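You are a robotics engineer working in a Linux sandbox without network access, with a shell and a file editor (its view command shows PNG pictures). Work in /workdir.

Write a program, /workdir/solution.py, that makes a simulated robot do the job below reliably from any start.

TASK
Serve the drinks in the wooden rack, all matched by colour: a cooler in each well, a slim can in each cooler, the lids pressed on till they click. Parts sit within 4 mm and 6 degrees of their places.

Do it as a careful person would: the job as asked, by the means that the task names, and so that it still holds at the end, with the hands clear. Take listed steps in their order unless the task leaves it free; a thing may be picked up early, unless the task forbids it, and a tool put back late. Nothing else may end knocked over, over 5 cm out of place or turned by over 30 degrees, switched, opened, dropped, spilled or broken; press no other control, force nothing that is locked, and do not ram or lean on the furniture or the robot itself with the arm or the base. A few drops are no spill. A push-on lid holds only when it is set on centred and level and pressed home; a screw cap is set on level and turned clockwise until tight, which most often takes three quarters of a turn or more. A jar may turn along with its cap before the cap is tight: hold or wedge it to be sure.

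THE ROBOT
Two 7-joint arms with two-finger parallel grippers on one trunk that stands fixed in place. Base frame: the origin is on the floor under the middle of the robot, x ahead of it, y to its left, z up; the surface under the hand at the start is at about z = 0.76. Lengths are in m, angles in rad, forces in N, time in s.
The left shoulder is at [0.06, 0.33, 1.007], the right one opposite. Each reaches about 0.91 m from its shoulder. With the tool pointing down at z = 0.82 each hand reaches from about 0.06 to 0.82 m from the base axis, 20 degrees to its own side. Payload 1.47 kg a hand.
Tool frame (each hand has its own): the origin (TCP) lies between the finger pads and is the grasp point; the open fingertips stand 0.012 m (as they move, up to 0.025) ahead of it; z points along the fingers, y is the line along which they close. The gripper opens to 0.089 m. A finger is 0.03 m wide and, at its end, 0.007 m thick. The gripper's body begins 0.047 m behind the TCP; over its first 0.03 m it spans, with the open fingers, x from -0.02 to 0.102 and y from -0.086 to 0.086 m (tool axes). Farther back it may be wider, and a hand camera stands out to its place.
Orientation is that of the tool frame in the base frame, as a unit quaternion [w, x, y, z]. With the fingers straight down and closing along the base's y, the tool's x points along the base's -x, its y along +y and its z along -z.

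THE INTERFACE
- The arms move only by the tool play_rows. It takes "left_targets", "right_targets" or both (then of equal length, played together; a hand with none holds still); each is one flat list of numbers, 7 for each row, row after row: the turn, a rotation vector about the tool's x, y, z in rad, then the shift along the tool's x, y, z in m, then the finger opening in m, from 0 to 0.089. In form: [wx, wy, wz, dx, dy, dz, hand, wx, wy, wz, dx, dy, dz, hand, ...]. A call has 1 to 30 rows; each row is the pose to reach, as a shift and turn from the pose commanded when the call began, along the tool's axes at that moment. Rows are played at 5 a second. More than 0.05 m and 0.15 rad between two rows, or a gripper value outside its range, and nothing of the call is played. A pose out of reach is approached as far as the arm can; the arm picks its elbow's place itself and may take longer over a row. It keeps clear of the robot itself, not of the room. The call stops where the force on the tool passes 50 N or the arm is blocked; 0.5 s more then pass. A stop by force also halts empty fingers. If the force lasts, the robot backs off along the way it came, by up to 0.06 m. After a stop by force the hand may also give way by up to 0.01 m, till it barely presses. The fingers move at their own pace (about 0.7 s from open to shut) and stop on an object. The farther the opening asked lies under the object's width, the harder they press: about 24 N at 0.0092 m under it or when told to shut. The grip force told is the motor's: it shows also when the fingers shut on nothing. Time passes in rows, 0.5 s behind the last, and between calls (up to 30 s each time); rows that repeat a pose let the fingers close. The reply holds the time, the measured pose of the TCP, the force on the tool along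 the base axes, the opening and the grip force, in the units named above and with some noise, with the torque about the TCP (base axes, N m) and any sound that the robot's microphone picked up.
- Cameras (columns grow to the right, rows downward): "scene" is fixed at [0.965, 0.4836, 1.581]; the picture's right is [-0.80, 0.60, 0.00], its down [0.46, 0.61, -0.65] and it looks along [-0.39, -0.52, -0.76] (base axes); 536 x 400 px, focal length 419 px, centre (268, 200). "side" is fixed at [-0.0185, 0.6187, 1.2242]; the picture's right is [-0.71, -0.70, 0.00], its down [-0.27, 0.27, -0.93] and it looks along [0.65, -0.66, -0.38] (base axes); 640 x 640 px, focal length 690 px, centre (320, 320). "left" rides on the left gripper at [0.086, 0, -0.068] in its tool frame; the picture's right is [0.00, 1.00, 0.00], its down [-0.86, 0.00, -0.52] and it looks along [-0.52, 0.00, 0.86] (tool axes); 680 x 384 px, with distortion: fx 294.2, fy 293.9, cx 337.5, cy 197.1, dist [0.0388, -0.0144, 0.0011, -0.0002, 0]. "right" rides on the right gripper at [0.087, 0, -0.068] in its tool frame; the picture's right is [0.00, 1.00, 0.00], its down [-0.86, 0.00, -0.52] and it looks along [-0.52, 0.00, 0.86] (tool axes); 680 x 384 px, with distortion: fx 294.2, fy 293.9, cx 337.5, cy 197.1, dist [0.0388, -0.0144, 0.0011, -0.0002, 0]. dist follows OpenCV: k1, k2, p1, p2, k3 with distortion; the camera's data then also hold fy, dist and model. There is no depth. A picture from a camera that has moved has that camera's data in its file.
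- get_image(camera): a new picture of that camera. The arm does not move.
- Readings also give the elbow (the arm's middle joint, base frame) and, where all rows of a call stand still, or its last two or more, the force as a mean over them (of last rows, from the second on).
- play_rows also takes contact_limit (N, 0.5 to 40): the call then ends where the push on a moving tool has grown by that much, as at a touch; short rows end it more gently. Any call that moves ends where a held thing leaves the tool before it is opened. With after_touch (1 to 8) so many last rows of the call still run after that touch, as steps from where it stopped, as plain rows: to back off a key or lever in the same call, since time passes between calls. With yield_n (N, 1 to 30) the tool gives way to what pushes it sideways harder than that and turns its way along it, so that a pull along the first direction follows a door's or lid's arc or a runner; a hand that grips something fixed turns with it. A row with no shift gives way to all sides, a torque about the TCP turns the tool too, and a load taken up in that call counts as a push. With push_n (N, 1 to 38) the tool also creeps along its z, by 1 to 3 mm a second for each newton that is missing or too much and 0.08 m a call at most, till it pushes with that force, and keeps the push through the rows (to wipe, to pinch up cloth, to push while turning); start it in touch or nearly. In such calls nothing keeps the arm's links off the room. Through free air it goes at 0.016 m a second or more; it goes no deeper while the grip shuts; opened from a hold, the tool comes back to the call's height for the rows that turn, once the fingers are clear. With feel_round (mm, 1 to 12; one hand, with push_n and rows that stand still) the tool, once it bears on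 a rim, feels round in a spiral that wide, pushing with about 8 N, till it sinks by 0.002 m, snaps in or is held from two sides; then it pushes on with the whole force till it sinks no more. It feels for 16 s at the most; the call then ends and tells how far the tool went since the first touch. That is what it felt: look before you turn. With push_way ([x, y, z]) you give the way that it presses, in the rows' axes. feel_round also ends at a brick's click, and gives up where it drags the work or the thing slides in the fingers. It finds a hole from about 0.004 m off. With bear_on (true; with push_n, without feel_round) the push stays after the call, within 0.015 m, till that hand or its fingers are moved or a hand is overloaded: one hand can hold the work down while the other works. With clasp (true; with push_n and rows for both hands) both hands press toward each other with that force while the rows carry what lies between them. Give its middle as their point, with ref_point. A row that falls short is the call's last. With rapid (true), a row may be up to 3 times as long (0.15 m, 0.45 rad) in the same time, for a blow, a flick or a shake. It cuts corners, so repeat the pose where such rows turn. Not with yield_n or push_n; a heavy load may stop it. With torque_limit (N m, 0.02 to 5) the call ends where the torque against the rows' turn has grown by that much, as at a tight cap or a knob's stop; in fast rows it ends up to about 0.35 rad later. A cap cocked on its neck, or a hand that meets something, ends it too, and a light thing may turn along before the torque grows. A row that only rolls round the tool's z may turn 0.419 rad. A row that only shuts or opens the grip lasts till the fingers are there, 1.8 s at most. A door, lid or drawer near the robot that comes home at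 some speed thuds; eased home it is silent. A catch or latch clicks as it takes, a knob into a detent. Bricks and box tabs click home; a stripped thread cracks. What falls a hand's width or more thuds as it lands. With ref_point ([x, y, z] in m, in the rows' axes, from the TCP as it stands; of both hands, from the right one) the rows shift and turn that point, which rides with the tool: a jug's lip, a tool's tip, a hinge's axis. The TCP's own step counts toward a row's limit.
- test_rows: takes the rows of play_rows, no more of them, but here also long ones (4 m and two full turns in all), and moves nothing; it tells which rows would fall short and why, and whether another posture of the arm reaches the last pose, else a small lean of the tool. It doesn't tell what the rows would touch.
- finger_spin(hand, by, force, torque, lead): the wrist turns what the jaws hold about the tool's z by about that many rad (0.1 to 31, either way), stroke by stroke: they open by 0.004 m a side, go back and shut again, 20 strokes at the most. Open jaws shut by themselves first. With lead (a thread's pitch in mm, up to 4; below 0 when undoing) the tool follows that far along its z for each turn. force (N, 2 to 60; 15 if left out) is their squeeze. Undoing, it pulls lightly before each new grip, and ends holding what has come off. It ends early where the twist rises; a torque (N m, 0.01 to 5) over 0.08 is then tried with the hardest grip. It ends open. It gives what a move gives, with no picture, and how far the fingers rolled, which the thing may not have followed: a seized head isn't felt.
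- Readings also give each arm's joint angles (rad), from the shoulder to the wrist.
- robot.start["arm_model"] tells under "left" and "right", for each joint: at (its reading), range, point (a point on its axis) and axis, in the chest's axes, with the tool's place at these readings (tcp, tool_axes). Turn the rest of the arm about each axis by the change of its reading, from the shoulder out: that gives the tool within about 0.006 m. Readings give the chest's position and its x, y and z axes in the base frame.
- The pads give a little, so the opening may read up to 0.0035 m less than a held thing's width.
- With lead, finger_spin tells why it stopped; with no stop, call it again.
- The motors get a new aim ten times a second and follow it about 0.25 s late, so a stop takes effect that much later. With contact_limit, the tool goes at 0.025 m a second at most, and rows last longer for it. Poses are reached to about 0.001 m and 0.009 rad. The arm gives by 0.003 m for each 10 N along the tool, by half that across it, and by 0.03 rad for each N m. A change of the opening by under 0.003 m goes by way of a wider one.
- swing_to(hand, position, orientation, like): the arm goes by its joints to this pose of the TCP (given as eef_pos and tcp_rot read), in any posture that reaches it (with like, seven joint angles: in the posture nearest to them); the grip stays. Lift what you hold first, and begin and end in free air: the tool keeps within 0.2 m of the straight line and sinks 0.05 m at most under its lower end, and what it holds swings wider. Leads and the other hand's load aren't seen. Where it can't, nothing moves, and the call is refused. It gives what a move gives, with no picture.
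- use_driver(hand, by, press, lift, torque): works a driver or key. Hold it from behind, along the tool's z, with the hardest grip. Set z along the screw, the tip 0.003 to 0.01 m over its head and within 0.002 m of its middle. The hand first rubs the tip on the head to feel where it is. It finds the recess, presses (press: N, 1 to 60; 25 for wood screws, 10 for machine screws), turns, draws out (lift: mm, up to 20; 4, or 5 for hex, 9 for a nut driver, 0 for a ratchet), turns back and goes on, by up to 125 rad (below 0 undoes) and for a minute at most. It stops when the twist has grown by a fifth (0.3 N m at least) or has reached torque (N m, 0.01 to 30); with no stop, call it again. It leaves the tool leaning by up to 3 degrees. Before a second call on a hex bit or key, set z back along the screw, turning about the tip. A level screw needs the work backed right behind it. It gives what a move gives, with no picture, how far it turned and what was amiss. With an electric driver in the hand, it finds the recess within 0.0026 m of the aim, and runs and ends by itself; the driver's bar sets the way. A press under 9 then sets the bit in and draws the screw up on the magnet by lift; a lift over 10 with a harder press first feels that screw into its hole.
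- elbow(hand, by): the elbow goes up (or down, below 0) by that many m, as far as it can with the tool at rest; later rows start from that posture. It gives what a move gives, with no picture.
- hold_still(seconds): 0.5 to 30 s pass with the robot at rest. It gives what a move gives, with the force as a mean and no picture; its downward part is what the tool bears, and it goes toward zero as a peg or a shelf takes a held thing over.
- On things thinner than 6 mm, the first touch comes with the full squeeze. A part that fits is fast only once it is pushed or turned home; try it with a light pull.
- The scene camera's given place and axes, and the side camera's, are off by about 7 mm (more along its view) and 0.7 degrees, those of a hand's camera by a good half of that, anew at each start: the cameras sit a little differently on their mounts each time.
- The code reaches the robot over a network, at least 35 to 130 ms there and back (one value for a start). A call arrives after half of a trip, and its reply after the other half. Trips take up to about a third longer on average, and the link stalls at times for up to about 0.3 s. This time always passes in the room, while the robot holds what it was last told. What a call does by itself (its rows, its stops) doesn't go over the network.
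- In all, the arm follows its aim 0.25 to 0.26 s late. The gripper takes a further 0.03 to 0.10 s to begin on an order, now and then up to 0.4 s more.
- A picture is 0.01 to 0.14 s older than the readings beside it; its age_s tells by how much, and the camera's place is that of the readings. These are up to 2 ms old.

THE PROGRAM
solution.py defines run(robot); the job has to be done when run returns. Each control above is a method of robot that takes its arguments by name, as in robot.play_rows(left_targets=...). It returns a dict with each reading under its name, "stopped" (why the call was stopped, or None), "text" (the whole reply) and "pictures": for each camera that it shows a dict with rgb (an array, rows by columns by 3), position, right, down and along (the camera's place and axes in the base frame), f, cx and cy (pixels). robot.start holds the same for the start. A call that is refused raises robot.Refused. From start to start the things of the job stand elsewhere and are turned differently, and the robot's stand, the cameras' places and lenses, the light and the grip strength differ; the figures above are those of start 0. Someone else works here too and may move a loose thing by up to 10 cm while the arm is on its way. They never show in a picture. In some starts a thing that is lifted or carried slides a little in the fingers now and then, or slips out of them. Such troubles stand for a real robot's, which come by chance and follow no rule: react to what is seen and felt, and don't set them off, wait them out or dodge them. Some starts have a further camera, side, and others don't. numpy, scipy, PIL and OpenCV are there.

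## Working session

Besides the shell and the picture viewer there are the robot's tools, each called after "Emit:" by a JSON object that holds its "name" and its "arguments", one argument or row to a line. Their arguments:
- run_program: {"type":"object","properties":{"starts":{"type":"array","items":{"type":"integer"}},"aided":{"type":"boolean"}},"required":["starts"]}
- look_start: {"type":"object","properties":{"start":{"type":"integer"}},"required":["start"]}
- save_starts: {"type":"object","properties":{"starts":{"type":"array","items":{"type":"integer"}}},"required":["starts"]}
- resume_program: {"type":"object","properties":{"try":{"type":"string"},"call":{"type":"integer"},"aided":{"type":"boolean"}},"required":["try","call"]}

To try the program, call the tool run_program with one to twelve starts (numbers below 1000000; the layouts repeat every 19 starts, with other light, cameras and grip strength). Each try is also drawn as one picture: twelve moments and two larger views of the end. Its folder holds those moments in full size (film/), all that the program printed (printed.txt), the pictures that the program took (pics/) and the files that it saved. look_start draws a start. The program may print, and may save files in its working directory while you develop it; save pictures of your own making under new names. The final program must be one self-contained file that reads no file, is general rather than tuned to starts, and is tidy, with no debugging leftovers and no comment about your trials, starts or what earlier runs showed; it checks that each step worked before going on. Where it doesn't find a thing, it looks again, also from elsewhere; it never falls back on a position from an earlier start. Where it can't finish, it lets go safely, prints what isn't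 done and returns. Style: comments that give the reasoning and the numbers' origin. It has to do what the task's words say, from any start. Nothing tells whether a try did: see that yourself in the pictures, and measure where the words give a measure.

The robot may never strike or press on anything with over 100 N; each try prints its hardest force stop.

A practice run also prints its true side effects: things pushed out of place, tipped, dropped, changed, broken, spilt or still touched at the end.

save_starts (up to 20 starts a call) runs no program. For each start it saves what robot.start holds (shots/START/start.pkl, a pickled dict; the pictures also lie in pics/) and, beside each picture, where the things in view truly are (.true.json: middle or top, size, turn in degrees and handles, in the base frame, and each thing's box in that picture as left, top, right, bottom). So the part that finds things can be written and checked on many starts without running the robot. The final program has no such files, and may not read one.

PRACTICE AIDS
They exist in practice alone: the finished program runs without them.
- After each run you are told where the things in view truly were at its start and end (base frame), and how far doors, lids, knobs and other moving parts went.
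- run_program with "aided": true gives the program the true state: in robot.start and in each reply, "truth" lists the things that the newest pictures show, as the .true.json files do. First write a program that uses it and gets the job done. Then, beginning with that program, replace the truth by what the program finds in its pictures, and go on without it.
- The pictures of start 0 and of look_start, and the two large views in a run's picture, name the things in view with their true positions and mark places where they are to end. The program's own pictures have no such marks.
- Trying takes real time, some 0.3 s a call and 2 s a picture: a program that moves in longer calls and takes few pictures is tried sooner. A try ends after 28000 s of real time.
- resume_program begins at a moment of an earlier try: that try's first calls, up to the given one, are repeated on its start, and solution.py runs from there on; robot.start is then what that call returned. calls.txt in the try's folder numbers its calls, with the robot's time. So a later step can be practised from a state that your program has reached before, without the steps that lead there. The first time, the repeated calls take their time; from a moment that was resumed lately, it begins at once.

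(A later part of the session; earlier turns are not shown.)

Emit:
{"name": "run_program", "arguments": {
  "starts": [110,111,112,113,114,115,116,117,118],
  "aided": true
}}

```text
start 110: the program ran to its end; ended at 734 s after 338 calls; force stops 0; side effects: none; picture: runs/012_start110/film.png
truly, at the start (base frame, m): drinks rack middle [0.745, -0.13, 0.777], turned -90.0 degrees; red can cooler middle [0.563, 0.278, 0.809], turned 117.0 degrees; slim red can middle [0.655, 0.025, 0.832], turned -110.0 degrees; yellow can cooler middle [0.747, 0.115, 0.809], turned -90.0 degrees; slim yellow can middle [0.578, 0.141, 0.832], turned -171.0 degrees; green can cooler middle [0.655, 0.205, 0.809], turned -90.0 degrees; slim green can middle [0.562, 0.043, 0.832], turned 18.0 degrees; blue can cooler middle [0.747, 0.025, 0.809], turned -90.0 degrees; slim blue can middle [0.655, 0.115, 0.832], turned -68.0 degrees; red can lid middle [0.747, 0.205, 0.773], turned -90.0 degrees; yellow can lid middle [0.747, 0.295, 0.773], turned -90.0 degrees; green can lid middle [0.541, 0.43, 0.768], turned 113.0 degrees; blue can lid middle [0.655, 0.295, 0.773], turned -90.0 degrees; salt shaker middle [0.59, -0.21, 0.804], turned -90.0 degrees; tumbler middle [0.61, -0.35, 0.806], turned -90.0 degrees; serving tray middle [0.655, 0.16, 0.764], turned -90.0 degrees
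truly, at the end (base frame, m): drinks rack middle [0.744, -0.134, 0.777], turned -91.0 degrees; red can cooler middle [0.698, -0.086, 0.818], turned 154.0 degrees; slim red can middle [0.699, -0.086, 0.846], turned -105.0 degrees; yellow can cooler middle [0.695, -0.18, 0.818], turned -83.0 degrees; slim yellow can middle [0.696, -0.18, 0.846], turned -170.0 degrees; green can cooler middle [0.793, -0.088, 0.818], turned -80.0 degrees; slim green can middle [0.793, -0.088, 0.846], turned 31.0 degrees; blue can cooler middle [0.791, -0.184, 0.818], turned -121.0 degrees; slim blue can middle [0.791, -0.184, 0.846], turned -71.0 degrees; red can lid middle [0.699, -0.086, 0.916], turned -135.0 degrees; yellow can lid middle [0.696, -0.18, 0.916], turned -163.0 degrees; green can lid middle [0.793, -0.088, 0.916], turned 71.0 degrees; blue can lid middle [0.791, -0.184, 0.916], turned -145.0 degrees; tumbler middle [0.61, -0.35, 0.806], turned -90.0 degrees; salt shaker middle [0.59, -0.21, 0.804], turned -90.0 degrees
truly, parts that move: orange can ring pull turns from 0 (shut) to 100 (open) degrees: -0 at the start, -0 to -0 on the way, -0 at the end; selector fifth input button slides from 0 (shut) to 3 (open) mm: -0 at the start, -0 to -0 on the way, -0 at the end; selector sixth input button slides from 0 (shut) to 3 (open) mm: -0 at the start, -0 to -0 on the way, -0 at the end; cassette slot flap turns from 0 (shut) to 90 (open) degrees: -0 at the start, -0 to -0 on the way, -0 at the end; sound switch slides from 0 (shut) to 7 (open) mm: 0 at the start, 0 to 0 on the way, 0 at the end; repeat switch slides from 0 (shut) to 7 (open) mm: 0 at the start, 0 to 0 on the way, 0 at the end
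Looking again: the red cooler does not show where it should be.
All four drinks are served.

start 111: the program ran to its end; ended at 706 s after 334 calls; force stops 0; side effects: none; picture: runs/012_start111/film.png
truly, at the start (base frame, m): drinks rack middle [0.743, -0.184, 0.777], turned -94.0 degrees; red can cooler middle [0.549, 0.162, 0.809], turned -90.0 degrees; slim red can middle [0.641, -0.018, 0.832], turned -110.0 degrees; yellow can cooler middle [0.733, 0.072, 0.809], turned -90.0 degrees; slim yellow can middle [0.541, 0.058, 0.832], turned -5.0 degrees; green can cooler middle [0.641, 0.162, 0.809], turned -90.0 degrees; slim green can middle [0.556, -0.025, 0.832], turned 89.0 degrees; blue can cooler middle [0.733, -0.018, 0.809], turned -90.0 degrees; slim blue can middle [0.641, 0.072, 0.832], turned -68.0 degrees; red can lid middle [0.733, 0.162, 0.773], turned -90.0 degrees; yellow can lid middle [0.733, 0.252, 0.773], turned -90.0 degrees; green can lid middle [0.549, 0.252, 0.773], turned -90.0 degrees; blue can lid middle [0.641, 0.252, 0.773], turned -90.0 degrees; salt shaker middle [0.59, -0.26, 0.804], turned -90.0 degrees; serving tray middle [0.641, 0.117, 0.764], turned -90.0 degrees
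truly, at the end (base frame, m): drinks rack middle [0.743, -0.184, 0.777], turned -94.0 degrees; red can cooler middle [0.699, -0.133, 0.818], turned -148.0 degrees; slim red can middle [0.7, -0.133, 0.846], turned -106.0 degrees; yellow can cooler middle [0.691, -0.228, 0.818], turned -130.0 degrees; slim yellow can middle [0.691, -0.228, 0.846], turned -35.0 degrees; green can cooler middle [0.795, -0.139, 0.818], turned -124.0 degrees; slim green can middle [0.796, -0.138, 0.846], turned 27.0 degrees; blue can cooler middle [0.789, -0.234, 0.818], turned -130.0 degrees; slim blue can middle [0.789, -0.234, 0.846], turned -111.0 degrees; red can lid middle [0.7, -0.133, 0.916], turned -89.0 degrees; yellow can lid middle [0.691, -0.228, 0.916], turned -169.0 degrees; green can lid middle [0.796, -0.138, 0.916], turned -73.0 degrees; blue can lid middle [0.789, -0.234, 0.916], turned -128.0 degrees; salt shaker middle [0.59, -0.26, 0.804], turned -90.0 degrees; tumbler middle [0.61, -0.4, 0.806], turned -90.0 degrees
truly, parts that move: orange can ring pull turns from 0 (shut) to 100 (open) degrees: -0 at the start, -0 to -0 on the way, -0 at the end; recorder eject button slides from 0 (shut) to 2 (open) mm: -0 at the start, -0 to -0 on the way, -0 at the end; cassette slot flap turns from 0 (shut) to 90 (open) degrees: -0 at the start, -0 to -0 on the way, -0 at the end; tracking knob turns from -90 (shut) to 90 (open) degrees: -0 at the start, -0 to -0 on the way, -0 at the end; sound switch slides from 0 (shut) to 7 (open) mm: 0 at the start, 0 to 0 on the way, 0 at the end; repeat switch slides from 0 (shut) to 7 (open) mm: 0 at the start, 0 to 0 on the way, 0 at the end
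Looking again: the right hand fell short of its goal.
All four drinks are served.

start 112: the program ran to its end; ended at 686 s after 330 calls; force stops 0; side effects: none; picture: runs/012_start112/film.png
truly, at the start (base frame, m): drinks rack middle [0.745, -0.13, 0.777], turned -90.0 degrees; red can cooler middle [0.563, 0.205, 0.809], turned -90.0 degrees; slim red can middle [0.655, 0.025, 0.832], turned -110.0 degrees; yellow can cooler middle [0.747, 0.115, 0.809], turned -90.0 degrees; slim yellow can middle [0.563, 0.115, 0.832], turned -96.0 degrees; green can cooler middle [0.655, 0.205, 0.809], turned -90.0 degrees; slim green can middle [0.545, 0.014, 0.832], turned 70.0 degrees; blue can cooler middle [0.877, 0.025, 0.804], turned 162.0 degrees; slim blue can middle [0.655, 0.115, 0.832], turned -68.0 degrees; red can lid middle [0.747, 0.205, 0.773], turned -90.0 degrees; yellow can lid middle [0.747, 0.295, 0.773], turned -90.0 degrees; green can lid middle [0.552, 0.299, 0.773], turned 89.0 degrees; blue can lid middle [0.655, 0.295, 0.773], turned -90.0 degrees; salt shaker middle [0.59, -0.21, 0.804], turned -90.0 degrees; serving tray middle [0.655, 0.16, 0.764], turned -90.0 degrees; tumbler middle [0.61, -0.35, 0.806], turned -90.0 degrees
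truly, at the end (base frame, m): drinks rack middle [0.745, -0.13, 0.777], turned -90.0 degrees; red can cooler middle [0.697, -0.082, 0.818], turned -85.0 degrees; slim red can middle [0.697, -0.082, 0.846], turned -105.0 degrees; yellow can cooler middle [0.698, -0.179, 0.818], turned -88.0 degrees; slim yellow can middle [0.698, -0.179, 0.846], turned -125.0 degrees; green can cooler middle [0.793, -0.082, 0.818], turned -70.0 degrees; slim green can middle [0.793, -0.082, 0.846], turned 16.0 degrees; blue can cooler middle [0.793, -0.179, 0.818], turned 128.0 degrees; slim blue can middle [0.794, -0.18, 0.846], turned -101.0 degrees; red can lid middle [0.697, -0.082, 0.916], turned -90.0 degrees; yellow can lid middle [0.698, -0.179, 0.916], turned -171.0 degrees; green can lid middle [0.793, -0.082, 0.916], turned 54.0 degrees; blue can lid middle [0.794, -0.18, 0.916], turned -153.0 degrees; tumbler middle [0.61, -0.35, 0.806], turned -90.0 degrees; salt shaker middle [0.59, -0.21, 0.804], turned -90.0 degrees
truly, parts that move: orange can ring pull turns from 0 (shut) to 100 (open) degrees: -0 at the start, -0 to -0 on the way, -0 at the end; selector fifth input button slides from 0 (shut) to 3 (open) mm: -0 at the start, -0 to -0 on the way, -0 at the end; selector sixth input button slides from 0 (shut) to 3 (open) mm: -0 at the start, -0 to -0 on the way, -0 at the end; cassette slot flap turns from 0 (shut) to 90 (open) degrees: -0 at the start, -0 to -0 on the way, -0 at the end; sound switch slides from 0 (shut) to 7 (open) mm: 0 at the start, 0 to 0 on the way, 0 at the end; repeat switch slides from 0 (shut) to 7 (open) mm: 0 at the start, 0 to 0 on the way, 0 at the end; key lock switch slides from 0 (shut) to 7 (open) mm: 0 at the start, 0 to 0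 on the way, 0 at the end; recorder stop button slides from 0 (shut) to 2 (open) mm: -0 at the start, -0 to -0 on the way, -0 at the end
Looking again: the right hand fell short of its goal.
All four drinks are served.

start 113: the program ran to its end; ended at 600 s after 282 calls; force stops 0; side effects: none; picture: runs/012_start113/film.png
truly, at the start (base frame, m): drinks rack middle [0.745, -0.13, 0.777], turned -90.0 degrees; red can cooler middle [0.548, 0.214, 0.809], turned -90.0 degrees; slim red can middle [0.641, 0.034, 0.832], turned -110.0 degrees; yellow can cooler middle [0.863, 0.043, 0.804], turned -77.0 degrees; slim yellow can middle [0.549, 0.124, 0.832], turned -96.0 degrees; green can cooler middle [0.64, 0.214, 0.809], turned -90.0 degrees; slim green can middle [0.549, 0.034, 0.832], turned -82.0 degrees; blue can cooler middle [0.733, 0.034, 0.809], turned -90.0 degrees; slim blue can middle [0.619, 0.111, 0.832], turned 1.0 degrees; red can lid middle [0.732, 0.214, 0.773], turned -90.0 degrees; yellow can lid middle [0.732, 0.304, 0.773], turned -90.0 degrees; green can lid middle [0.555, 0.286, 0.773], turned -2.0 degrees; blue can lid middle [0.64, 0.304, 0.773], turned -90.0 degrees; salt shaker middle [0.59, -0.21, 0.804], turned -90.0 degrees; tumbler middle [0.61, -0.35, 0.806], turned -90.0 degrees; serving tray middle [0.641, 0.169, 0.764], turned -90.0 degrees
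truly, at the end (base frame, m): drinks rack middle [0.745, -0.13, 0.777], turned -90.0 degrees; red can cooler middle [0.697, -0.081, 0.818], turned -72.0 degrees; slim red can middle [0.697, -0.081, 0.846], turned -101.0 degrees; yellow can cooler middle [0.697, -0.178, 0.818], turned -102.0 degrees; slim yellow can middle [0.698, -0.178, 0.846], turned -126.0 degrees; green can cooler middle [0.792, -0.082, 0.818], turned -99.0 degrees; slim green can middle [0.793, -0.082, 0.846], turned -100.0 degrees; blue can cooler middle [0.793, -0.177, 0.818], turned -122.0 degrees; slim blue can middle [0.794, -0.177, 0.846], turned 38.0 degrees; red can lid middle [0.697, -0.081, 0.916], turned -128.0 degrees; yellow can lid middle [0.698, -0.178, 0.916], turned -171.0 degrees; green can lid middle [0.793, -0.082, 0.916], turned -27.0 degrees; blue can lid middle [0.794, -0.177, 0.916], turned -156.0 degrees; tumbler middle [0.61, -0.35, 0.806], turned -90.0 degrees; salt shaker middle [0.59, -0.21, 0.804], turned -90.0 degrees
truly, parts that move: orange can ring pull turns from 0 (shut) to 100 (open) degrees: -0 at the start, -0 to -0 on the way, -0 at the end; tracking knob turns from -90 (shut) to 90 (open) degrees: -0 at the start, -0 to -0 on the way, -0 at the end; cassette slot flap turns from 0 (shut) to 90 (open) degrees: -0 at the start, -0 to -0 on the way, -0 at the end; television power button slides from 0 (shut) to 3 (open) mm: -0 at the start, -0 to -0 on the way, -0 at the end; key lock switch slides from 0 (shut) to 7 (open) mm: 0 at the start, 0 to 0 on the way, 0 at the end; repeat switch slides from 0 (shut) to 7 (open) mm: 0 at the start, 0 to 0 on the way, 0 at the end
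All four drinks are served.

start 114: the program ran to its end; ended at 617 s after 283 calls; force stops 0; side effects: none; picture: runs/012_start114/film.png
truly, at the start (base frame, m): drinks rack middle [0.736, -0.138, 0.777], turned -91.0 degrees; red can cooler middle [0.549, 0.213, 0.809], turned -90.0 degrees; slim red can middle [0.64, 0.033, 0.832], turned -110.0 degrees; yellow can cooler middle [0.733, 0.122, 0.809], turned -90.0 degrees; slim yellow can middle [0.556, 0.106, 0.832], turned 5.0 degrees; green can cooler middle [0.641, 0.213, 0.809], turned -90.0 degrees; slim green can middle [0.545, -0.049, 0.827], turned -141.0 degrees; blue can cooler middle [0.732, 0.032, 0.809], turned -90.0 degrees; slim blue can middle [0.641, 0.123, 0.832], turned -68.0 degrees; red can lid middle [0.733, 0.212, 0.773], turned -90.0 degrees; yellow can lid middle [0.733, 0.302, 0.773], turned -90.0 degrees; green can lid middle [0.549, 0.303, 0.773], turned -90.0 degrees; blue can lid middle [0.641, 0.303, 0.773], turned -90.0 degrees; serving tray middle [0.641, 0.168, 0.764], turned -90.0 degrees; salt shaker middle [0.59, -0.21, 0.804], turned -90.0 degrees
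truly, at the end (base frame, m): drinks rack middle [0.735, -0.138, 0.777], turned -91.0 degrees; red can cooler middle [0.689, -0.088, 0.818], turned -80.0 degrees; slim red can middle [0.689, -0.088, 0.846], turned -106.0 degrees; yellow can cooler middle [0.686, -0.184, 0.818], turned -39.0 degrees; slim yellow can middle [0.686, -0.184, 0.846], turned -24.0 degrees; green can cooler middle [0.785, -0.091, 0.818], turned -103.0 degrees; slim green can middle [0.786, -0.091, 0.846], turned 163.0 degrees; blue can cooler middle [0.783, -0.186, 0.818], turned -125.0 degrees; slim blue can middle [0.784, -0.186, 0.846], turned -102.0 degrees; red can lid middle [0.689, -0.088, 0.916], turned -128.0 degrees; yellow can lid middle [0.686, -0.184, 0.916], turned -172.0 degrees; green can lid middle [0.786, -0.091, 0.916], turned -102.0 degrees; blue can lid middle [0.784, -0.186, 0.916], turned 154.0 degrees; tumbler middle [0.61, -0.35, 0.806], turned -90.0 degrees; salt shaker middle [0.59, -0.21, 0.804], turned -90.0 degrees
truly, parts that move: orange can ring pull turns from 0 (shut) to 100 (open) degrees: -0 at the start, -0 to -0 on the way, -0 at the end; cassette slot flap turns from 0 (shut) to 90 (open) degrees: -0 at the start, -0 to -0 on the way, -0 at the end; sound switch slides from 0 (shut) to 7 (open) mm: 0 at the start, 0 to 0 on the way, 0 at the end; repeat switch slides from 0 (shut) to 7 (open) mm: 0 at the start, 0 to 0 on the way, 0 at the end
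All four drinks are served.

start 115: the program ran to its end; ended at 624 s after 284 calls; force stops 0; side effects: none; picture: runs/012_start115/film.png
truly, at the start (base frame, m): drinks rack middle [0.745, -0.13, 0.777], turned -90.0 degrees; red can cooler middle [0.563, 0.205, 0.809], turned -90.0 degrees; slim red can middle [0.59, -0.057, 0.827], turned -74.0 degrees; yellow can cooler middle [0.747, 0.115, 0.809], turned -90.0 degrees; slim yellow can middle [0.563, 0.115, 0.832], turned -96.0 degrees; green can cooler middle [0.655, 0.205, 0.809], turned -90.0 degrees; slim green can middle [0.563, 0.025, 0.832], turned -82.0 degrees; blue can cooler middle [0.747, 0.025, 0.809], turned -90.0 degrees; slim blue can middle [0.655, 0.115, 0.832], turned -68.0 degrees; red can lid middle [0.747, 0.205, 0.773], turned -90.0 degrees; yellow can lid middle [0.747, 0.295, 0.773], turned -90.0 degrees; green can lid middle [0.563, 0.295, 0.773], turned -90.0 degrees; blue can lid middle [0.655, 0.295, 0.773], turned -90.0 degrees; salt shaker middle [0.59, -0.21, 0.804], turned -90.0 degrees; tumbler middle [0.61, -0.35, 0.806], turned -90.0 degrees; serving tray middle [0.655, 0.16, 0.764], turned -90.0 degrees
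truly, at the end (base frame, m): drinks rack middle [0.745, -0.13, 0.777], turned -90.0 degrees; red can cooler middle [0.697, -0.082, 0.818], turned -123.0 degrees; slim red can middle [0.697, -0.082, 0.846], turned -57.0 degrees; yellow can cooler middle [0.698, -0.178, 0.818], turned -83.0 degrees; slim yellow can middle [0.698, -0.178, 0.846], turned -124.0 degrees; green can cooler middle [0.794, -0.083, 0.818], turned -100.0 degrees; slim green can middle [0.794, -0.083, 0.846], turned -98.0 degrees; blue can cooler middle [0.794, -0.179, 0.818], turned -120.0 degrees; slim blue can middle [0.794, -0.178, 0.846], turned -93.0 degrees; red can lid middle [0.697, -0.082, 0.916], turned -127.0 degrees; yellow can lid middle [0.698, -0.178, 0.916], turned -170.0 degrees; green can lid middle [0.794, -0.083, 0.916], turned -78.0 degrees; blue can lid middle [0.794, -0.178, 0.916], turned -151.0 degrees; tumbler middle [0.61, -0.35, 0.806], turned -90.0 degrees; salt shaker middle [0.59, -0.21, 0.804], turned -90.0 degrees
truly, parts that move: orange can ring pull turns from 0 (shut) to 100 (open) degrees: -0 at the start, -0 to -0 on the way, -0 at the end; cassette slot flap turns from 0 (shut) to 90 (open) degrees: -0 at the start, -0 to -0 on the way, -0 at the end; sound switch slides from 0 (shut) to 7 (open) mm: 0 at the start, 0 to 0 on the way, 0 at the end; repeat switch slides from 0 (shut) to 7 (open) mm: 0 at the start, 0 to 0 on the way, 0 at the end
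All four drinks are served.

start 116: the program ran to its end; ended at 657 s after 315 calls; force stops 0; side effects: none; picture: runs/012_start116/film.png
truly, at the start (base frame, m): drinks rack middle [0.735, -0.188, 0.777], turned -91.0 degrees; red can cooler middle [0.535, 0.157, 0.809], turned -91.0 degrees; slim red can middle [0.625, -0.023, 0.832], turned -111.0 degrees; yellow can cooler middle [0.847, 0.043, 0.804], turned -84.0 degrees; slim yellow can middle [0.534, 0.067, 0.832], turned -97.0 degrees; green can cooler middle [0.627, 0.157, 0.809], turned -91.0 degrees; slim green can middle [0.533, -0.022, 0.832], turned -83.0 degrees; blue can cooler middle [0.72, 0.022, 0.809], turned -77.0 degrees; slim blue can middle [0.626, 0.067, 0.832], turned -69.0 degrees; red can lid middle [0.719, 0.156, 0.773], turned -91.0 degrees; yellow can lid middle [0.72, 0.246, 0.773], turned -91.0 degrees; green can lid middle [0.536, 0.247, 0.773], turned -91.0 degrees; blue can lid middle [0.628, 0.247, 0.773], turned -91.0 degrees; salt shaker middle [0.59, -0.26, 0.804], turned -90.0 degrees; tumbler middle [0.61, -0.4, 0.806], turned -90.0 degrees; serving tray middle [0.626, 0.112, 0.764], turned -91.0 degrees
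truly, at the end (base frame, m): drinks rack middle [0.735, -0.188, 0.777], turned -91.0 degrees; red can cooler middle [0.689, -0.14, 0.818], turned -156.0 degrees; slim red can middle [0.689, -0.14, 0.846], turned -108.0 degrees; yellow can cooler middle [0.686, -0.236, 0.818], turned -135.0 degrees; slim yellow can middle [0.686, -0.236, 0.846], turned -129.0 degrees; green can cooler middle [0.785, -0.14, 0.818], turned -123.0 degrees; slim green can middle [0.784, -0.14, 0.846], turned -109.0 degrees; blue can cooler middle [0.782, -0.238, 0.818], turned -90.0 degrees; slim blue can middle [0.782, -0.238, 0.846], turned -104.0 degrees; red can lid middle [0.689, -0.14, 0.916], turned -90.0 degrees; yellow can lid middle [0.686, -0.236, 0.916], turned -165.0 degrees; green can lid middle [0.784, -0.14, 0.916], turned -96.0 degrees; blue can lid middle [0.782, -0.238, 0.916], turned -109.0 degrees; salt shaker middle [0.59, -0.26, 0.804], turned -90.0 degrees; tumbler middle [0.61, -0.4, 0.806], turned -90.0 degrees
truly, parts that move: orange can ring pull turns from 0 (shut) to 100 (open) degrees: -0 at the start, -0 to -0 on the way, -0 at the end; tracking knob turns from -90 (shut) to 90 (open) degrees: -0 at the start, -0 to -0 on the way, -0 at the end; sound switch slides from 0 (shut) to 7 (open) mm: 0 at the start, 0 to 0 on the way, 0 at the end; repeat switch slides from 0 (shut) to 7 (open) mm: 0 at the start, 0 to 0 on the way, 0 at the end; key lock switch slides from 0 (shut) to 7 (open) mm: 0 at the start, 0 to 0 on the way, 0 at the end; recorder record button slides from 0 (shut) to 2 (open) mm: -0 at the start, -0 to -0 on the way, -0 at the end; cassette slot flap turns from 0 (shut) to 90 (open) degrees: -0 at the start, -0 to -0 on the way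, -0 at the end
Looking again: the left hand fell short of its goal.
All four drinks are served.

start 117: the program ran to its end; ended at 864 s after 385 calls; force stops 0; side effects: none; picture: runs/012_start117/film.png
truly, at the start (base frame, m): drinks rack middle [0.739, -0.232, 0.777], turned -91.0 degrees; red can cooler middle [0.54, 0.116, 0.809], turned -91.0 degrees; slim red can middle [0.627, -0.066, 0.832], turned -111.0 degrees; yellow can cooler middle [0.721, 0.021, 0.809], turned -91.0 degrees; slim yellow can middle [0.537, 0.026, 0.832], turned -97.0 degrees; green can cooler middle [0.632, 0.114, 0.809], turned -91.0 degrees; slim green can middle [0.535, -0.064, 0.832], turned -83.0 degrees; blue can cooler middle [0.887, 0.012, 0.804], turned 170.0 degrees; slim blue can middle [0.629, 0.024, 0.832], turned -69.0 degrees; red can lid middle [0.724, 0.111, 0.773], turned -91.0 degrees; yellow can lid middle [0.726, 0.201, 0.773], turned -91.0 degrees; green can lid middle [0.542, 0.206, 0.773], turned -91.0 degrees; blue can lid middle [0.634, 0.204, 0.773], turned -91.0 degrees; salt shaker middle [0.59, -0.31, 0.804], turned -90.0 degrees; serving tray middle [0.631, 0.069, 0.764], turned -91.0 degrees; tumbler middle [0.61, -0.45, 0.806], turned -90.0 degrees
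truly, at the end (base frame, m): drinks rack middle [0.739, -0.233, 0.777], turned -91.0 degrees; red can cooler middle [0.692, -0.183, 0.818], turned -148.0 degrees; slim red can middle [0.692, -0.184, 0.846], turned -131.0 degrees; yellow can cooler middle [0.691, -0.281, 0.818], turned -124.0 degrees; slim yellow can middle [0.691, -0.281, 0.846], turned -129.0 degrees; green can cooler middle [0.788, -0.187, 0.818], turned -68.0 degrees; slim green can middle [0.788, -0.187, 0.846], turned -109.0 degrees; blue can cooler middle [0.787, -0.281, 0.818], turned 107.0 degrees; slim blue can middle [0.787, -0.281, 0.846], turned -117.0 degrees; red can lid middle [0.692, -0.184, 0.916], turned -89.0 degrees; yellow can lid middle [0.691, -0.281, 0.916], turned -102.0 degrees; green can lid middle [0.788, -0.187, 0.916], turned -98.0 degrees; blue can lid middle [0.787, -0.281, 0.916], turned -109.0 degrees; salt shaker middle [0.59, -0.31, 0.804], turned -90.0 degrees; tumbler middle [0.61, -0.45, 0.806], turned -90.0 degrees
truly, parts that move: orange can ring pull turns from 0 (shut) to 100 (open) degrees: -0 at the start, -0 to -0 on the way, -0 at the end; cassette slot flap turns from 0 (shut) to 90 (open) degrees: -0 at the start, -0 to -0 on the way, -0 at the end; tracking knob turns from -90 (shut) to 90 (open) degrees: -0 at the start, -0 to -0 on the way, -0 at the end; sound switch slides from 0 (shut) to 7 (open) mm: 0 at the start, 0 to 0 on the way, 0 at the end; repeat switch slides from 0 (shut) to 7 (open) mm: 0 at the start, 0 to 0 on the way, 0 at the end; recorder power button slides from 0 (shut) to 2 (open) mm: -0 at the start, -0 to -0 on the way, -0 at the end; key lock switch slides from 0 (shut) to 7 (open) mm: 0 at the start, 0 to 0 on the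 way, 0 at the end; recorder record button slides from 0 (shut) to 2 (open) mm: -0 at the start, -0 to -0 on the way, -0 at the end
Looking again: the green cooler does not show where it should be.
Looking again: no hand can get at the blue cooler.
All four drinks are served.

start 118: the program ran to its end; ended at 693 s after 325 calls; force stops 0; side effects: none; picture: runs/012_start118/film.png
truly, at the start (base frame, m): drinks rack middle [0.734, -0.023, 0.777], turned -91.0 degrees; red can cooler middle [0.557, 0.317, 0.809], turned -89.0 degrees; slim red can middle [0.651, 0.138, 0.832], turned -109.0 degrees; yellow can cooler middle [0.742, 0.229, 0.809], turned -89.0 degrees; slim yellow can middle [0.558, 0.227, 0.832], turned -95.0 degrees; green can cooler middle [0.649, 0.318, 0.809], turned -89.0 degrees; slim green can middle [0.546, 0.124, 0.832], turned -8.0 degrees; blue can cooler middle [0.743, 0.139, 0.809], turned -89.0 degrees; slim blue can middle [0.65, 0.228, 0.832], turned -67.0 degrees; red can lid middle [0.741, 0.319, 0.773], turned -89.0 degrees; yellow can lid middle [0.74, 0.409, 0.773], turned -89.0 degrees; green can lid middle [0.556, 0.407, 0.773], turned -89.0 degrees; blue can lid middle [0.648, 0.408, 0.773], turned -89.0 degrees; salt shaker middle [0.59, -0.11, 0.804], turned -90.0 degrees; tumbler middle [0.61, -0.25, 0.806], turned -90.0 degrees; serving tray middle [0.65, 0.273, 0.764], turned -89.0 degrees
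truly, at the end (base frame, m): drinks rack middle [0.734, -0.023, 0.777], turned -91.0 degrees; red can cooler middle [0.688, 0.025, 0.818], turned -90.0 degrees; slim red can middle [0.688, 0.025, 0.846], turned -125.0 degrees; yellow can cooler middle [0.686, -0.07, 0.818], turned -114.0 degrees; slim yellow can middle [0.686, -0.07, 0.846], turned -99.0 degrees; green can cooler middle [0.783, 0.025, 0.818], turned -82.0 degrees; slim green can middle [0.783, 0.025, 0.846], turned -30.0 degrees; blue can cooler middle [0.782, -0.072, 0.818], turned -28.0 degrees; slim blue can middle [0.783, -0.072, 0.846], turned -76.0 degrees; red can lid middle [0.688, 0.025, 0.916], turned -97.0 degrees; yellow can lid middle [0.686, -0.071, 0.916], turned -133.0 degrees; green can lid middle [0.783, 0.025, 0.916], turned -80.0 degrees; blue can lid middle [0.783, -0.072, 0.916], turned -149.0 degrees; tumbler middle [0.61, -0.25, 0.806], turned -90.0 degrees
truly, parts that move: orange can ring pull turns from 0 (shut) to 100 (open) degrees: -0 at the start, -0 to -0 on the way, -0 at the end; sound switch slides from 0 (shut) to 7 (open) mm: 0 at the start, 0 to 0 on the way, 0 at the end; repeat switch slides from 0 (shut) to 7 (open) mm: 0 at the start, 0 to 0 on the way, 0 at the end
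Looking again: the yellow lid does not show where it should be.
All four drinks are served.
```

```bash
cd /workdir; python3 dev/an.py 012 | cut -c1-520; for r in 111 112 116; do grep -v "^   e" runs/012_start$r/log.txt | grep -B4 "fell short" | sed -e 's/  */ /g' | cut -c1-420 | grep -E " [RL] |pick" | head -2;  grep -v "^   e" runs/012_start$r/log.txt | grep -B12 "fell short" | grep -iE "short|reach" | head -1 | cut -c1-500; done
```

```text
== 012_start110 real time 1179 cpu 90
 | bco r20 i16 FEEL | gco l42 | rco l20 !the red cooler astray. | rco l20 | yco l28 i15 FEEL | gca r28 | bca r20 | rca r10 | yca r10 | rli l23 SNAP | gli l37 SNAP | yli l30 SNAP | bli l8 aside | bli r16 SNAP !All four drinks are served.
== 012_start111 real time 1129 cpu 89
 | gco r20 | bco r10 | rco r10 i16 FEEL | yco r20 !the right hand fell short of its goal. | yco r20 i17 FEEL | bca r20 | gca r28 | rca r10 | yca r10 | gli r23 slid@265[0,-1,0,7] i3 slid@266[1,1,0,-5] PUSH SNAP | bli r30 SNAP | rli l30 SNAP | yli l37 SNAP !All four drinks are served.
== 012_start112 real time 1156 cpu 93
 | gco l42 | rco l20 | yco l28 | bco r47 | bca r20 | gca r28 | rca r10 | yca r10 | gli r23 slid@199[0,0,0,3] i4 PUSH SNAP !the right hand fell short of its goal. | rli l23 SNAP | yli l30 SNAP | bli l8 aside | bli r16 SNAP !All four drinks are served.
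== 012_start113 real time 940 cpu 62
 | bco r20 | gco l42 | rco l20 slid@94[0,0,-3,2] i4 | yco l42 i15 slid@113[-3,-1,0,2] FEEL | gca r28 | bca r28 | yca r10 | rca r10 | gli r23 SNAP | rli l23 SNAP | yli l30 SNAP | bli l8 aside | bli r16 SNAP !All four drinks are served.
== 012_start114 real time 1055 cpu 64
 | bco r20 i17 slid@61[-1,-1,3,1] FEEL | gco l42 | rco l20 | yco l42 i15 FEEL | bca r20 | gca r28 | rca r10 | yca r10 | gli r23 SNAP | rli l23 SNAP | yli l30 SNAP | bli l8 aside | bli r16 SNAP !All four drinks are served.
== 012_start115 real time 1010 cpu 62
 | bco r20 | gco l42 | rco r10 | yco l28 i15 FEEL | bca r20 | gca r28 | yca r10 | rca r10 | gli r30 SNAP | rli l23 SNAP | yli l30 SNAP | bli l8 aside | bli r16 SNAP !All four drinks are served.
== 012_start116 real time 1081 cpu 92
 | gco r20 | rco r10 | bco r20 | yco l42 | gca r20 slid@126[-1,0,-5,0] i6 | bca r20 | rca r10 | yca r10 | gli r16 SNAP | bli r30 slid@212[0,0,-4,1] SNAP i4 | rli l23 SNAP | yli l37 slid@253[-1,0,1,7] i3 slid@254[1,0,-1,-5] PUSH SNAP !the left hand fell short of its goal. !All four drinks are served.
== 012_start117 real time 1421 cpu 147
 | gco r20 !the green cooler astray. | gco r20 i15 FEEL | rco r10 | yco r20 i14 slid@150[-1,1,0,3] FEEL !no hand can get at the blue cooler. | bco l47 aside | bco r10 i16 FEEL | gca r20 | bca r20 | rca r10 | yca r10 | gli r16 SNAP | bli r23 SNAP | rli r23 SNAP | yli r37 SNAP !All four drinks are served.
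== 012_start118 real time 1107 cpu 90
 | gco l28 i16 FEEL | rco l10 slid@75[1,0,-11,1] i11 | yco l20 | bco l35 | gca l28 | bca r35 | rca l10 | yca r20 | gli l23 slid@199[1,0,-3,0] SNAP | rli l8 slid@218[0,1,-5,1] SNAP i5 | yli l23 !the yellow lid astray. | yli l16 SNAP | bli l37 SNAP !All four drinks are served.
117 R 0 t254 [414.6 -17.1 975.7] az16 t20.3 F [ 0.5 0.3 -1.1] g74.8/0 e1.30 q[-0.2 0.7 0.6] {'seconds': 1.0} 
118 R 1 t254 [414.6 -17.1 975.7] az16 t20.3 F [-0.4 0.5 -0.2] g74.8/0 e1.30 q[-0.2 0.7 0.6] 
>> Looking again: the right hand fell short of its goal.
203 R 7 t427 [745. -99. 981.5] az18 t23.2 F [ 0.6 -0.3 -0.2] g70.1/0 e1.21 q[-0.5 0.9 0.2] 
204 R 0 t429 [745.1 -99. 981.5] az18 t23.1 F [-1. -0.2 0.4] g70.1/0 e1.21 q[-0.5 0.9 0.2] {'seconds': 1.0} 
>> Looking again: the right hand fell short of its goal.
257 L 5 t539 [ 665.1 -217.7 981.2] az-42 t37.4 F [-0.7 0.1 -0.5] g70.0/0 e1.15 q[-0.5 0.7 0.2] 
258 R 0 t541 [ 360.1 -382.7 1142.6] az0 t17.2 F [ 0.3 -0.2 -0.6] g70.1/0 e1.25 q[ 0.2 1.4 -0.3] {'seconds': 1.0} 
>> Looking again: the left hand fell short of its goal.
```

```bash
cd /workdir; ls; ls src dev runs; wc -l src/*; cat src/a_head.py src/b_grip.py
```

```text
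__pycache__
dev
pics
runs
shots
solution.py
src
start0
dev:
a.png
an.py
atgrip.pkl
atgrip.py
b.png
build.sh
geom.py
inhand.pkl
inhand.py
kin0.py
layouts.py
lg.sh
lib0.py
lib1.py
load.py
m0.png
m1.png
m_survey.py
mont.py
stats.py
summ.py
t1.py
t10.py
t11.py
t12.py
t13.py
t14.py
t2.py
t3.py
t4.py
t5.py
t6.py
t7.py
t8.py
t9.py
wrap.py

runs:
002_start3
003_start3
004_start16
004_start3
004_start32
004_start53
005_start1
006_start1
007_start1
008_start22
008_start23
008_start26
008_start29
008_start34
009_start22
009_start23
009_start26
009_start38
010_start41
010_start42
010_start43
010_start44
010_start45
010_start46
011_start100
011_start101
011_start102
011_start103
011_start104
011_start105
011_start106
011_start107
011_start108
011_start109
012_start110
012_start111
012_start112
012_start113
012_start114
012_start115
012_start116
012_start117
012_start118

src:
a_head.py
b_grip.py
c_see.py
d_fit.py
d_outline.py
e_scene.py
f_plan.py
g_arm.py
z_job.py
   91 src/a_head.py
  107 src/b_grip.py
  124 src/c_see.py
  131 src/d_fit.py
   30 src/d_outline.py
  206 src/e_scene.py
  175 src/f_plan.py
  137 src/g_arm.py
  280 src/z_job.py
 1281 total
"""Serve four drinks in the rack: coolers into wells, cans into coolers, lids onto cans.

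Every part is an upright cylinder, so it is found as a level circle in the hand cameras'
pictures. Units are metres, radians and newtons; places are in the base frame.
"""
import collections
import contextlib
import copy
import itertools
from dataclasses import dataclass

import cv2
import numpy as np
from scipy import ndimage
from scipy.optimize import least_squares
from scipy.spatial.transform import Rotation

UP = np.array([0.0, 0.0, 1.0])
COLOURS = ("red", "yellow", "green", "blue")
SIDE = {"left": 1.0, "right": -1.0}
TABLE = 0.76


@dataclass(frozen=True)
class Shape:
    radius: float
    height: float
    seated: float       # its top above the rack's, once it is in its place
    edges: tuple        # radii of the circles that show on the top, outermost first
    wall: float = 0.0   # a thin rim shows as a bright line of this width
    bevel: float = 0.0  # the outermost circle lies this far under the top
    taper: float = 0.0  # the wall begins this far above the foot


# The set's dimensions, in the order of stacking. Wells are 20 mm deep, a cooler's floor is
# 5 mm thick, and a lid that has clicked overlaps its can by 5 mm.
SHAPES = {
    "well": Shape(0.0390, 0.034, 0.000, (0.0390, 0.0315)),
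    "cooler": Shape(0.0305, 0.088, 0.068, (0.0303, 0.0281), wall=0.0022),
    "can": Shape(0.0265, 0.134, 0.119, (0.0249,), taper=0.005),
    "lid": Shape(0.0280, 0.016, 0.130, (0.0278,), bevel=0.0022),
}
RACK = TABLE + SHAPES["well"].height
BELOW = {"cooler": "well", "can": "cooler", "lid": "can"}


class Trouble(Exception):
    """A step did not work out; the message tells what was seen or felt."""


def name(key):
    return f"{key[1]} {key[0]}"


def turn(vector):
    return Rotation.from_rotvec(vector).as_matrix()


def turn_between(a, b):
    """The rotation vector, in a's axes, that takes orientation a to b."""
    return Rotation.from_matrix(a.T @ b).as_rotvec()


def norm(v):
    return np.linalg.norm(v, axis=-1)


def unit(v):
    return v / np.maximum(norm(v), 1e-9)[..., None]


def across(v, axis):
    """The part of v at right angles to a unit axis."""
    return v - (v * axis).sum(-1, keepdims=True) * axis


def level(azimuth):
    """Horizontal unit vectors."""
    return np.stack([np.cos(azimuth), np.sin(azimuth), np.zeros_like(azimuth)], axis=-1)


def apart(a, b):
    """Distance as seen from above."""
    return norm(a[..., :2] - b[..., :2])


def at_height(point, z):
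    """A copy of a point or pose with another z."""
    point = np.array(point, float)
    point[..., 2] = z
    return point


# ---------------------------------------------------------------- the arm's shape
# A pose is (x, y, z, azimuth, tilt): the fingers lean from straight down toward the azimuth
# and close along a level line. The camera is on the outer, upper side.

OPEN = 0.089
CAMERA = np.array([0.0865, 0.0, -0.068])
CAMERA_AXES = np.array([[0, 1, 0], [-0.85536, 0, -0.51803], [-0.51803, 0, 0.85536]])
PAD = 0.015                                  # half a finger's width
UPPER_ARM, FOREARM = 0.2977, 0.3512          # joint to joint, from the robot's arm model


def tool_rotation(pose):
    out, tilt = level(pose[..., 3]), pose[..., 4, None]
    x = np.cos(tilt) * out + np.sin(tilt) * UP
    z = np.sin(tilt) * out - np.cos(tilt) * UP
    return np.stack([x, np.cross(z, x), z], axis=-1)


def shifted(pose, shift):
    return pose + np.append(shift, (0, 0))


def camera_offset(pose):
    return tool_rotation(pose) @ CAMERA


def finger_tip(opening):
    """How far the fingertips stand ahead of the TCP: they ride on 55 mm parallel links."""
    return np.sqrt(0.055 ** 2 - (opening / 2 - 0.009) ** 2) - 0.030


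def finger_outline(opening):
    """The outer side of one finger, from its tip to the knuckle, as (y, z) in tool axes."""
    half, tip = opening / 2, finger_tip(opening)
    knuckle = (np.interp(opening, (0.0, 0.07, OPEN), (0.054, 0.082, 0.086)),
               np.interp(opening, (0.0, 0.07, OPEN), (-0.038, -0.056, -0.066)))
    return np.array([(half, tip), (half + 0.007, tip), (half + 0.0135, tip - 0.011),
                     (half + 0.0135, tip - 0.040), (half + 0.020, tip - 0.047), knuckle])


def finger_points(opening):
    outline = finger_outline(opening)
    side = np.vstack([outline, (outline[2:-1] + outline[3:]) / 2, outline[-1] - (0, 0.012)])
    return np.array([(x, sign * y, z) for x in (-PAD, 0, PAD) for sign in (-1, 1) for y, z in side])


def slab(xs, half_width, z):
    return [(x, y, z) for x in xs for y in np.linspace(-half_width, half_width, 5)]


# The rigid parts of the hand, as measured on its pictures: palm, housing, the plug block on
# the lower side, and the camera with its bracket.
BODY_POINTS = np.array(
    slab((-0.02, 0, 0.02), 0.03, -0.047) + slab((-0.025, 0.025), 0.052, -0.075)
    + slab((-0.0375, 0.0375), 0.052, -0.115) + slab((-0.0375, 0.0375), 0.055, -0.16)
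    + slab((-0.056, -0.04), 0.022, -0.081) + slab((-0.056,), 0.022, -0.121)
    + slab((0.072,), 0.018, -0.074) + slab((0.1,), 0.018, -0.058) + slab((0.107,), 0.018, -0.085))
WRIST_RADIUS = 0.048


def shoulder(hand):
    return np.array([0.06, 0.33 * SIDE[hand], 1.007])


def wrist_joints(hand, pose):
    """Where the tool's axis meets the wrist link, and that link's other end."""
    along = tool_rotation(pose)[..., 2]
    heel = pose[..., :3] - 0.2468 * along
    return heel, heel - 0.076 * unit(across(heel - shoulder(hand), along))


def spare_reach(hand, pose):
    return UPPER_ARM + FOREARM - norm(wrist_joints(hand, pose)[1] - shoulder(hand))


def pulled_in(hand, pose):
    """The pose, drawn level toward the shoulder as far as it is out of reach."""
    pose = np.array(pose, float)
    for _ in range(4):
        inward = unit(across(shoulder(hand) - wrist_joints(hand, pose)[1], UP))
        pose[..., :3] += np.maximum(0.0015 - spare_reach(hand, pose), 0)[..., None] * inward
    return pose


def forearm_line(hand, pose, lift=1.0, offset=0.0):
    """From the wrist back along the forearm, with the elbow `lift` of the way up."""
    back = shoulder(hand) - wrist_joints(hand, pose)[1]
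    span = norm(back)
    cosine = (FOREARM ** 2 + span ** 2 - UPPER_ARM ** 2) / (2 * FOREARM * span)
    rise = (lift * np.arccos(np.clip(cosine, -1, 1)) + offset)[..., None]
    return np.cos(rise) * unit(back) + np.sin(rise) * unit(across(UP, unit(back)))


def arm_centres(hand, pose):
    """Centres of balls that cover wrist and forearm; the elbow may stay half way down."""
    heel, wrist = wrist_joints(hand, pose)
    along, back = tool_rotation(pose)[..., 2], forearm_line(hand, pose, lift=0.5)
    return np.stack([heel + 0.07 * along, heel + 0.035 * along, heel, (heel + wrist) / 2]
                    + [wrist + k * back for k in np.arange(0, 0.25, 0.04)], axis=-2)


def wrist_bend(hand, pose):
    """Near zero the wrist is singular. The forearm's roll axis is 0.22 rad off its length."""
    roll_axis = -forearm_line(hand, pose, offset=0.22)
    return np.arccos(np.clip((roll_axis * tool_rotation(pose)[..., 2]).sum(-1), -1, 1))
```

```bash
cd /workdir; cat src/g_arm.py
```

```text
# ---------------------------------------------------------------- moving

class Arm:
    """One arm, its gripper and its camera.

    Rows count from the commanded pose, which is not told, so `aim` keeps track of it. Starting
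    from the measured pose instead would add the joints' hunting of one move to the next.
    """

    def __init__(self, robot, hand):
        self.robot, self.hand = robot, hand
        self.mount = np.zeros(6)
        self.opening = OPEN
        self.clicks = 0
        self.read(robot.start)

    def read(self, reply, aim=None):
        """Takes in a reply. Unless the call ran through to a known aim, the measured pose is it."""
        w, x, y, z = reply[f"{self.hand}_tcp_rot"]
        self.axes = Rotation.from_quat([x, y, z, w]).as_matrix()
        closing = self.axes[:, 1]
        self.pose = np.array([*reply[f"{self.hand}_eef_pos"], np.arctan2(closing[0], -closing[1]),
                              np.arctan2(self.axes[2, 0], -self.axes[2, 2])])
        self.width = reply[f"{self.hand}_grip_width"]
        self.force = np.array(reply[f"{self.hand}_force"])
        self.stopped, text = reply.get("stopped"), reply.get("text", "")
        self.clicks += any(line.startswith("heard") and ("snap" in line or "click" in line)
                           for line in text.splitlines())
        if aim is None or self.stopped or "out of reach" in text:
            aim, self.checks = (self.pose, self.axes), 0
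        self.aim, self.aim_axes = aim

    def play(self, poses, **options):
        rows = [[*turn_between(self.aim_axes, tool_rotation(pose)),
                 *(pose[:3] - self.aim[:3]) @ self.aim_axes, self.opening] for pose in poses]
        return self.robot.play_rows(**{f"{self.hand}_targets": np.ravel(rows).tolist()}, **options)

    def follow(self, poses, **options):
        """Plays one row for each pose, 30 to a call. Returns whether all were played."""
        for chunk in np.array_split(pulled_in(self.hand, poses), -(-len(poses) // 30)):
            self.read(self.play(chunk, **options), (chunk[-1], tool_rotation(chunk[-1])))
            if self.stopped and "left the tool" in self.stopped:
                raise Trouble(f"the {self.hand} hand lost what it held")
            if self.stopped:
                return False
        say('   e',(self.pose-self.aim)*1000,'roll %.1f'%(self.axes[2,1]*1000))  #DEV
        return True

    def settle(self):
        """Moves `aim` toward the measured pose: a running mean over the last four rests."""
        self.checks = min(self.checks + 1, 4)
        self.aim = self.aim + (self.pose - self.aim) / self.checks
        self.aim_axes = self.aim_axes @ turn(turn_between(self.aim_axes, self.axes) / self.checks)

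    def move(self, *waypoints, step=0.04):
        """Through free air, easing in and out of each leg, and at rest in the end."""
        poses = [self.aim]
        for goal in waypoints:
            start = poses[-1]
            # An eased leg peaks at 1.5 times its mean speed; a row may turn 0.15 rad.
            count = int(1.5 * max(norm(goal[:3] - start[:3]) / step, norm(goal[3:] - start[3:]) / 0.13)) + 1
            poses += [start + (goal - start) * k * k * (3 - 2 * k) for k in np.arange(1, count + 1) / count]
        if not self.follow(poses[1:] + poses[-1:] * 2):
            raise Trouble(f"the {self.hand} hand was {self.stopped}")
        if norm(self.pose[:3] - pulled_in(self.hand, poses[-1])[:3]) > 0.012:
            raise Trouble(f"the {self.hand} hand fell short of its goal")
        self.settle()

    def creep(self, goal, limit, step=0.005):
        """A slow, straight move that ends at a touch of `limit`. Returns whether it got there."""
        count = int(max(norm(goal[:3] - self.aim[:3]) / step, norm(goal[3:] - self.aim[3:]) / 0.03)) + 1
        return self.follow(np.linspace(self.aim, goal, count + 1)[1:], contact_limit=limit)

    def set_opening(self, opening):
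        self.opening = min(opening, OPEN)
        reply = self.robot.play_rows(**{f"{self.hand}_targets": [0.0] * 6 + [self.opening]})
        self.read(reply, (self.aim, self.aim_axes))

    def is_holding(self):
        """Whether something keeps the fingers from closing as far as they were told."""
        self.pause(1.0)
        return self.width > self.opening + 0.004

    def pause(self, seconds):
        self.read(self.robot.hold_still(seconds=seconds), (self.aim, self.aim_axes))

    def push(self, force, **options):
        """Presses straight down from where the tool stands."""
        self.read(self.play([self.aim] * 3, push_n=force, push_way=(-UP @ self.aim_axes).tolist(), **options))

    def look(self):
        picture = self.robot.get_image(camera=self.hand)["pictures"][self.hand]
        return View(picture, self.mount, self.pose[:3], self.axes, self.width)

    def rest_pose(self):
        """Drawn back to its own side and high, out of the other arm's way and view."""
        return np.array([0.36, 0.38 * SIDE[self.hand], 1.14, 0.0, 0.3])

    def unwind(self):
        """Swings to the rest pose with the last joint mid-range, so it can turn either way."""
        pose = self.rest_pose()
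        x, y, z, w = Rotation.from_matrix(tool_rotation(pose)).as_quat()
        self.read(self.robot.swing_to(hand=self.hand, position=pose[:3].tolist(), orientation=[w, x, y, z],
                                      like=[0, -0.6, 0, 2.2, 0, 1.0, 0]))

    def rest(self):
        pose = self.rest_pose()
        if norm(self.pose - pose) > 0.05:
            self.move(at_height(self.aim, max(self.aim[2], 1.0)), pose)


# Where the left camera goes for a survey (x, y, z, azimuth and tilt in degrees); the right one
# mirrors it. Neighbours make stereo pairs, and the spread of angles shows the mounting errors.
SURVEY = [(0.42, 0.36, 1.19, 0, 25), (0.54, 0.38, 1.20, 25, 31), (0.66, 0.38, 1.19, -10, 31),
          (0.77, 0.30, 1.16, 20, 45), (0.68, 0.24, 1.18, -25, 25), (0.77, 0.14, 1.16, -20, 40),
          (0.68, 0.08, 1.18, -20, 31), (0.58, 0.08, 1.16, -75, 20), (0.55, 0.22, 1.20, -15, 35),
          (0.45, 0.08, 1.19, -35, 31), (0.43, 0.22, 1.17, -70, 15)]


# Each further survey is shifted, so that what was hidden or in glare may show.
SURVEY_SHIFTS = [(0, 0.04, 0), (-0.03, 0.0, 0.02), (0.01, 0.08, -0.02), (-0.06, 0.05, 0.04)]


def survey_views(arms, number):
    views = []
    for arm in arms:
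        arm.opening = OPEN
        for other in arms:
            other.rest()
        side = SIDE[arm.hand]
        for x, y, z, azimuth, tilt in SURVEY:
            pose = np.array([x, side * y, z, *np.radians([side * azimuth, tilt])])
            arm.move(shifted(pose, SURVEY_SHIFTS[number % len(SURVEY_SHIFTS)] - camera_offset(pose)))
            views.append(arm.look())
    return views
```

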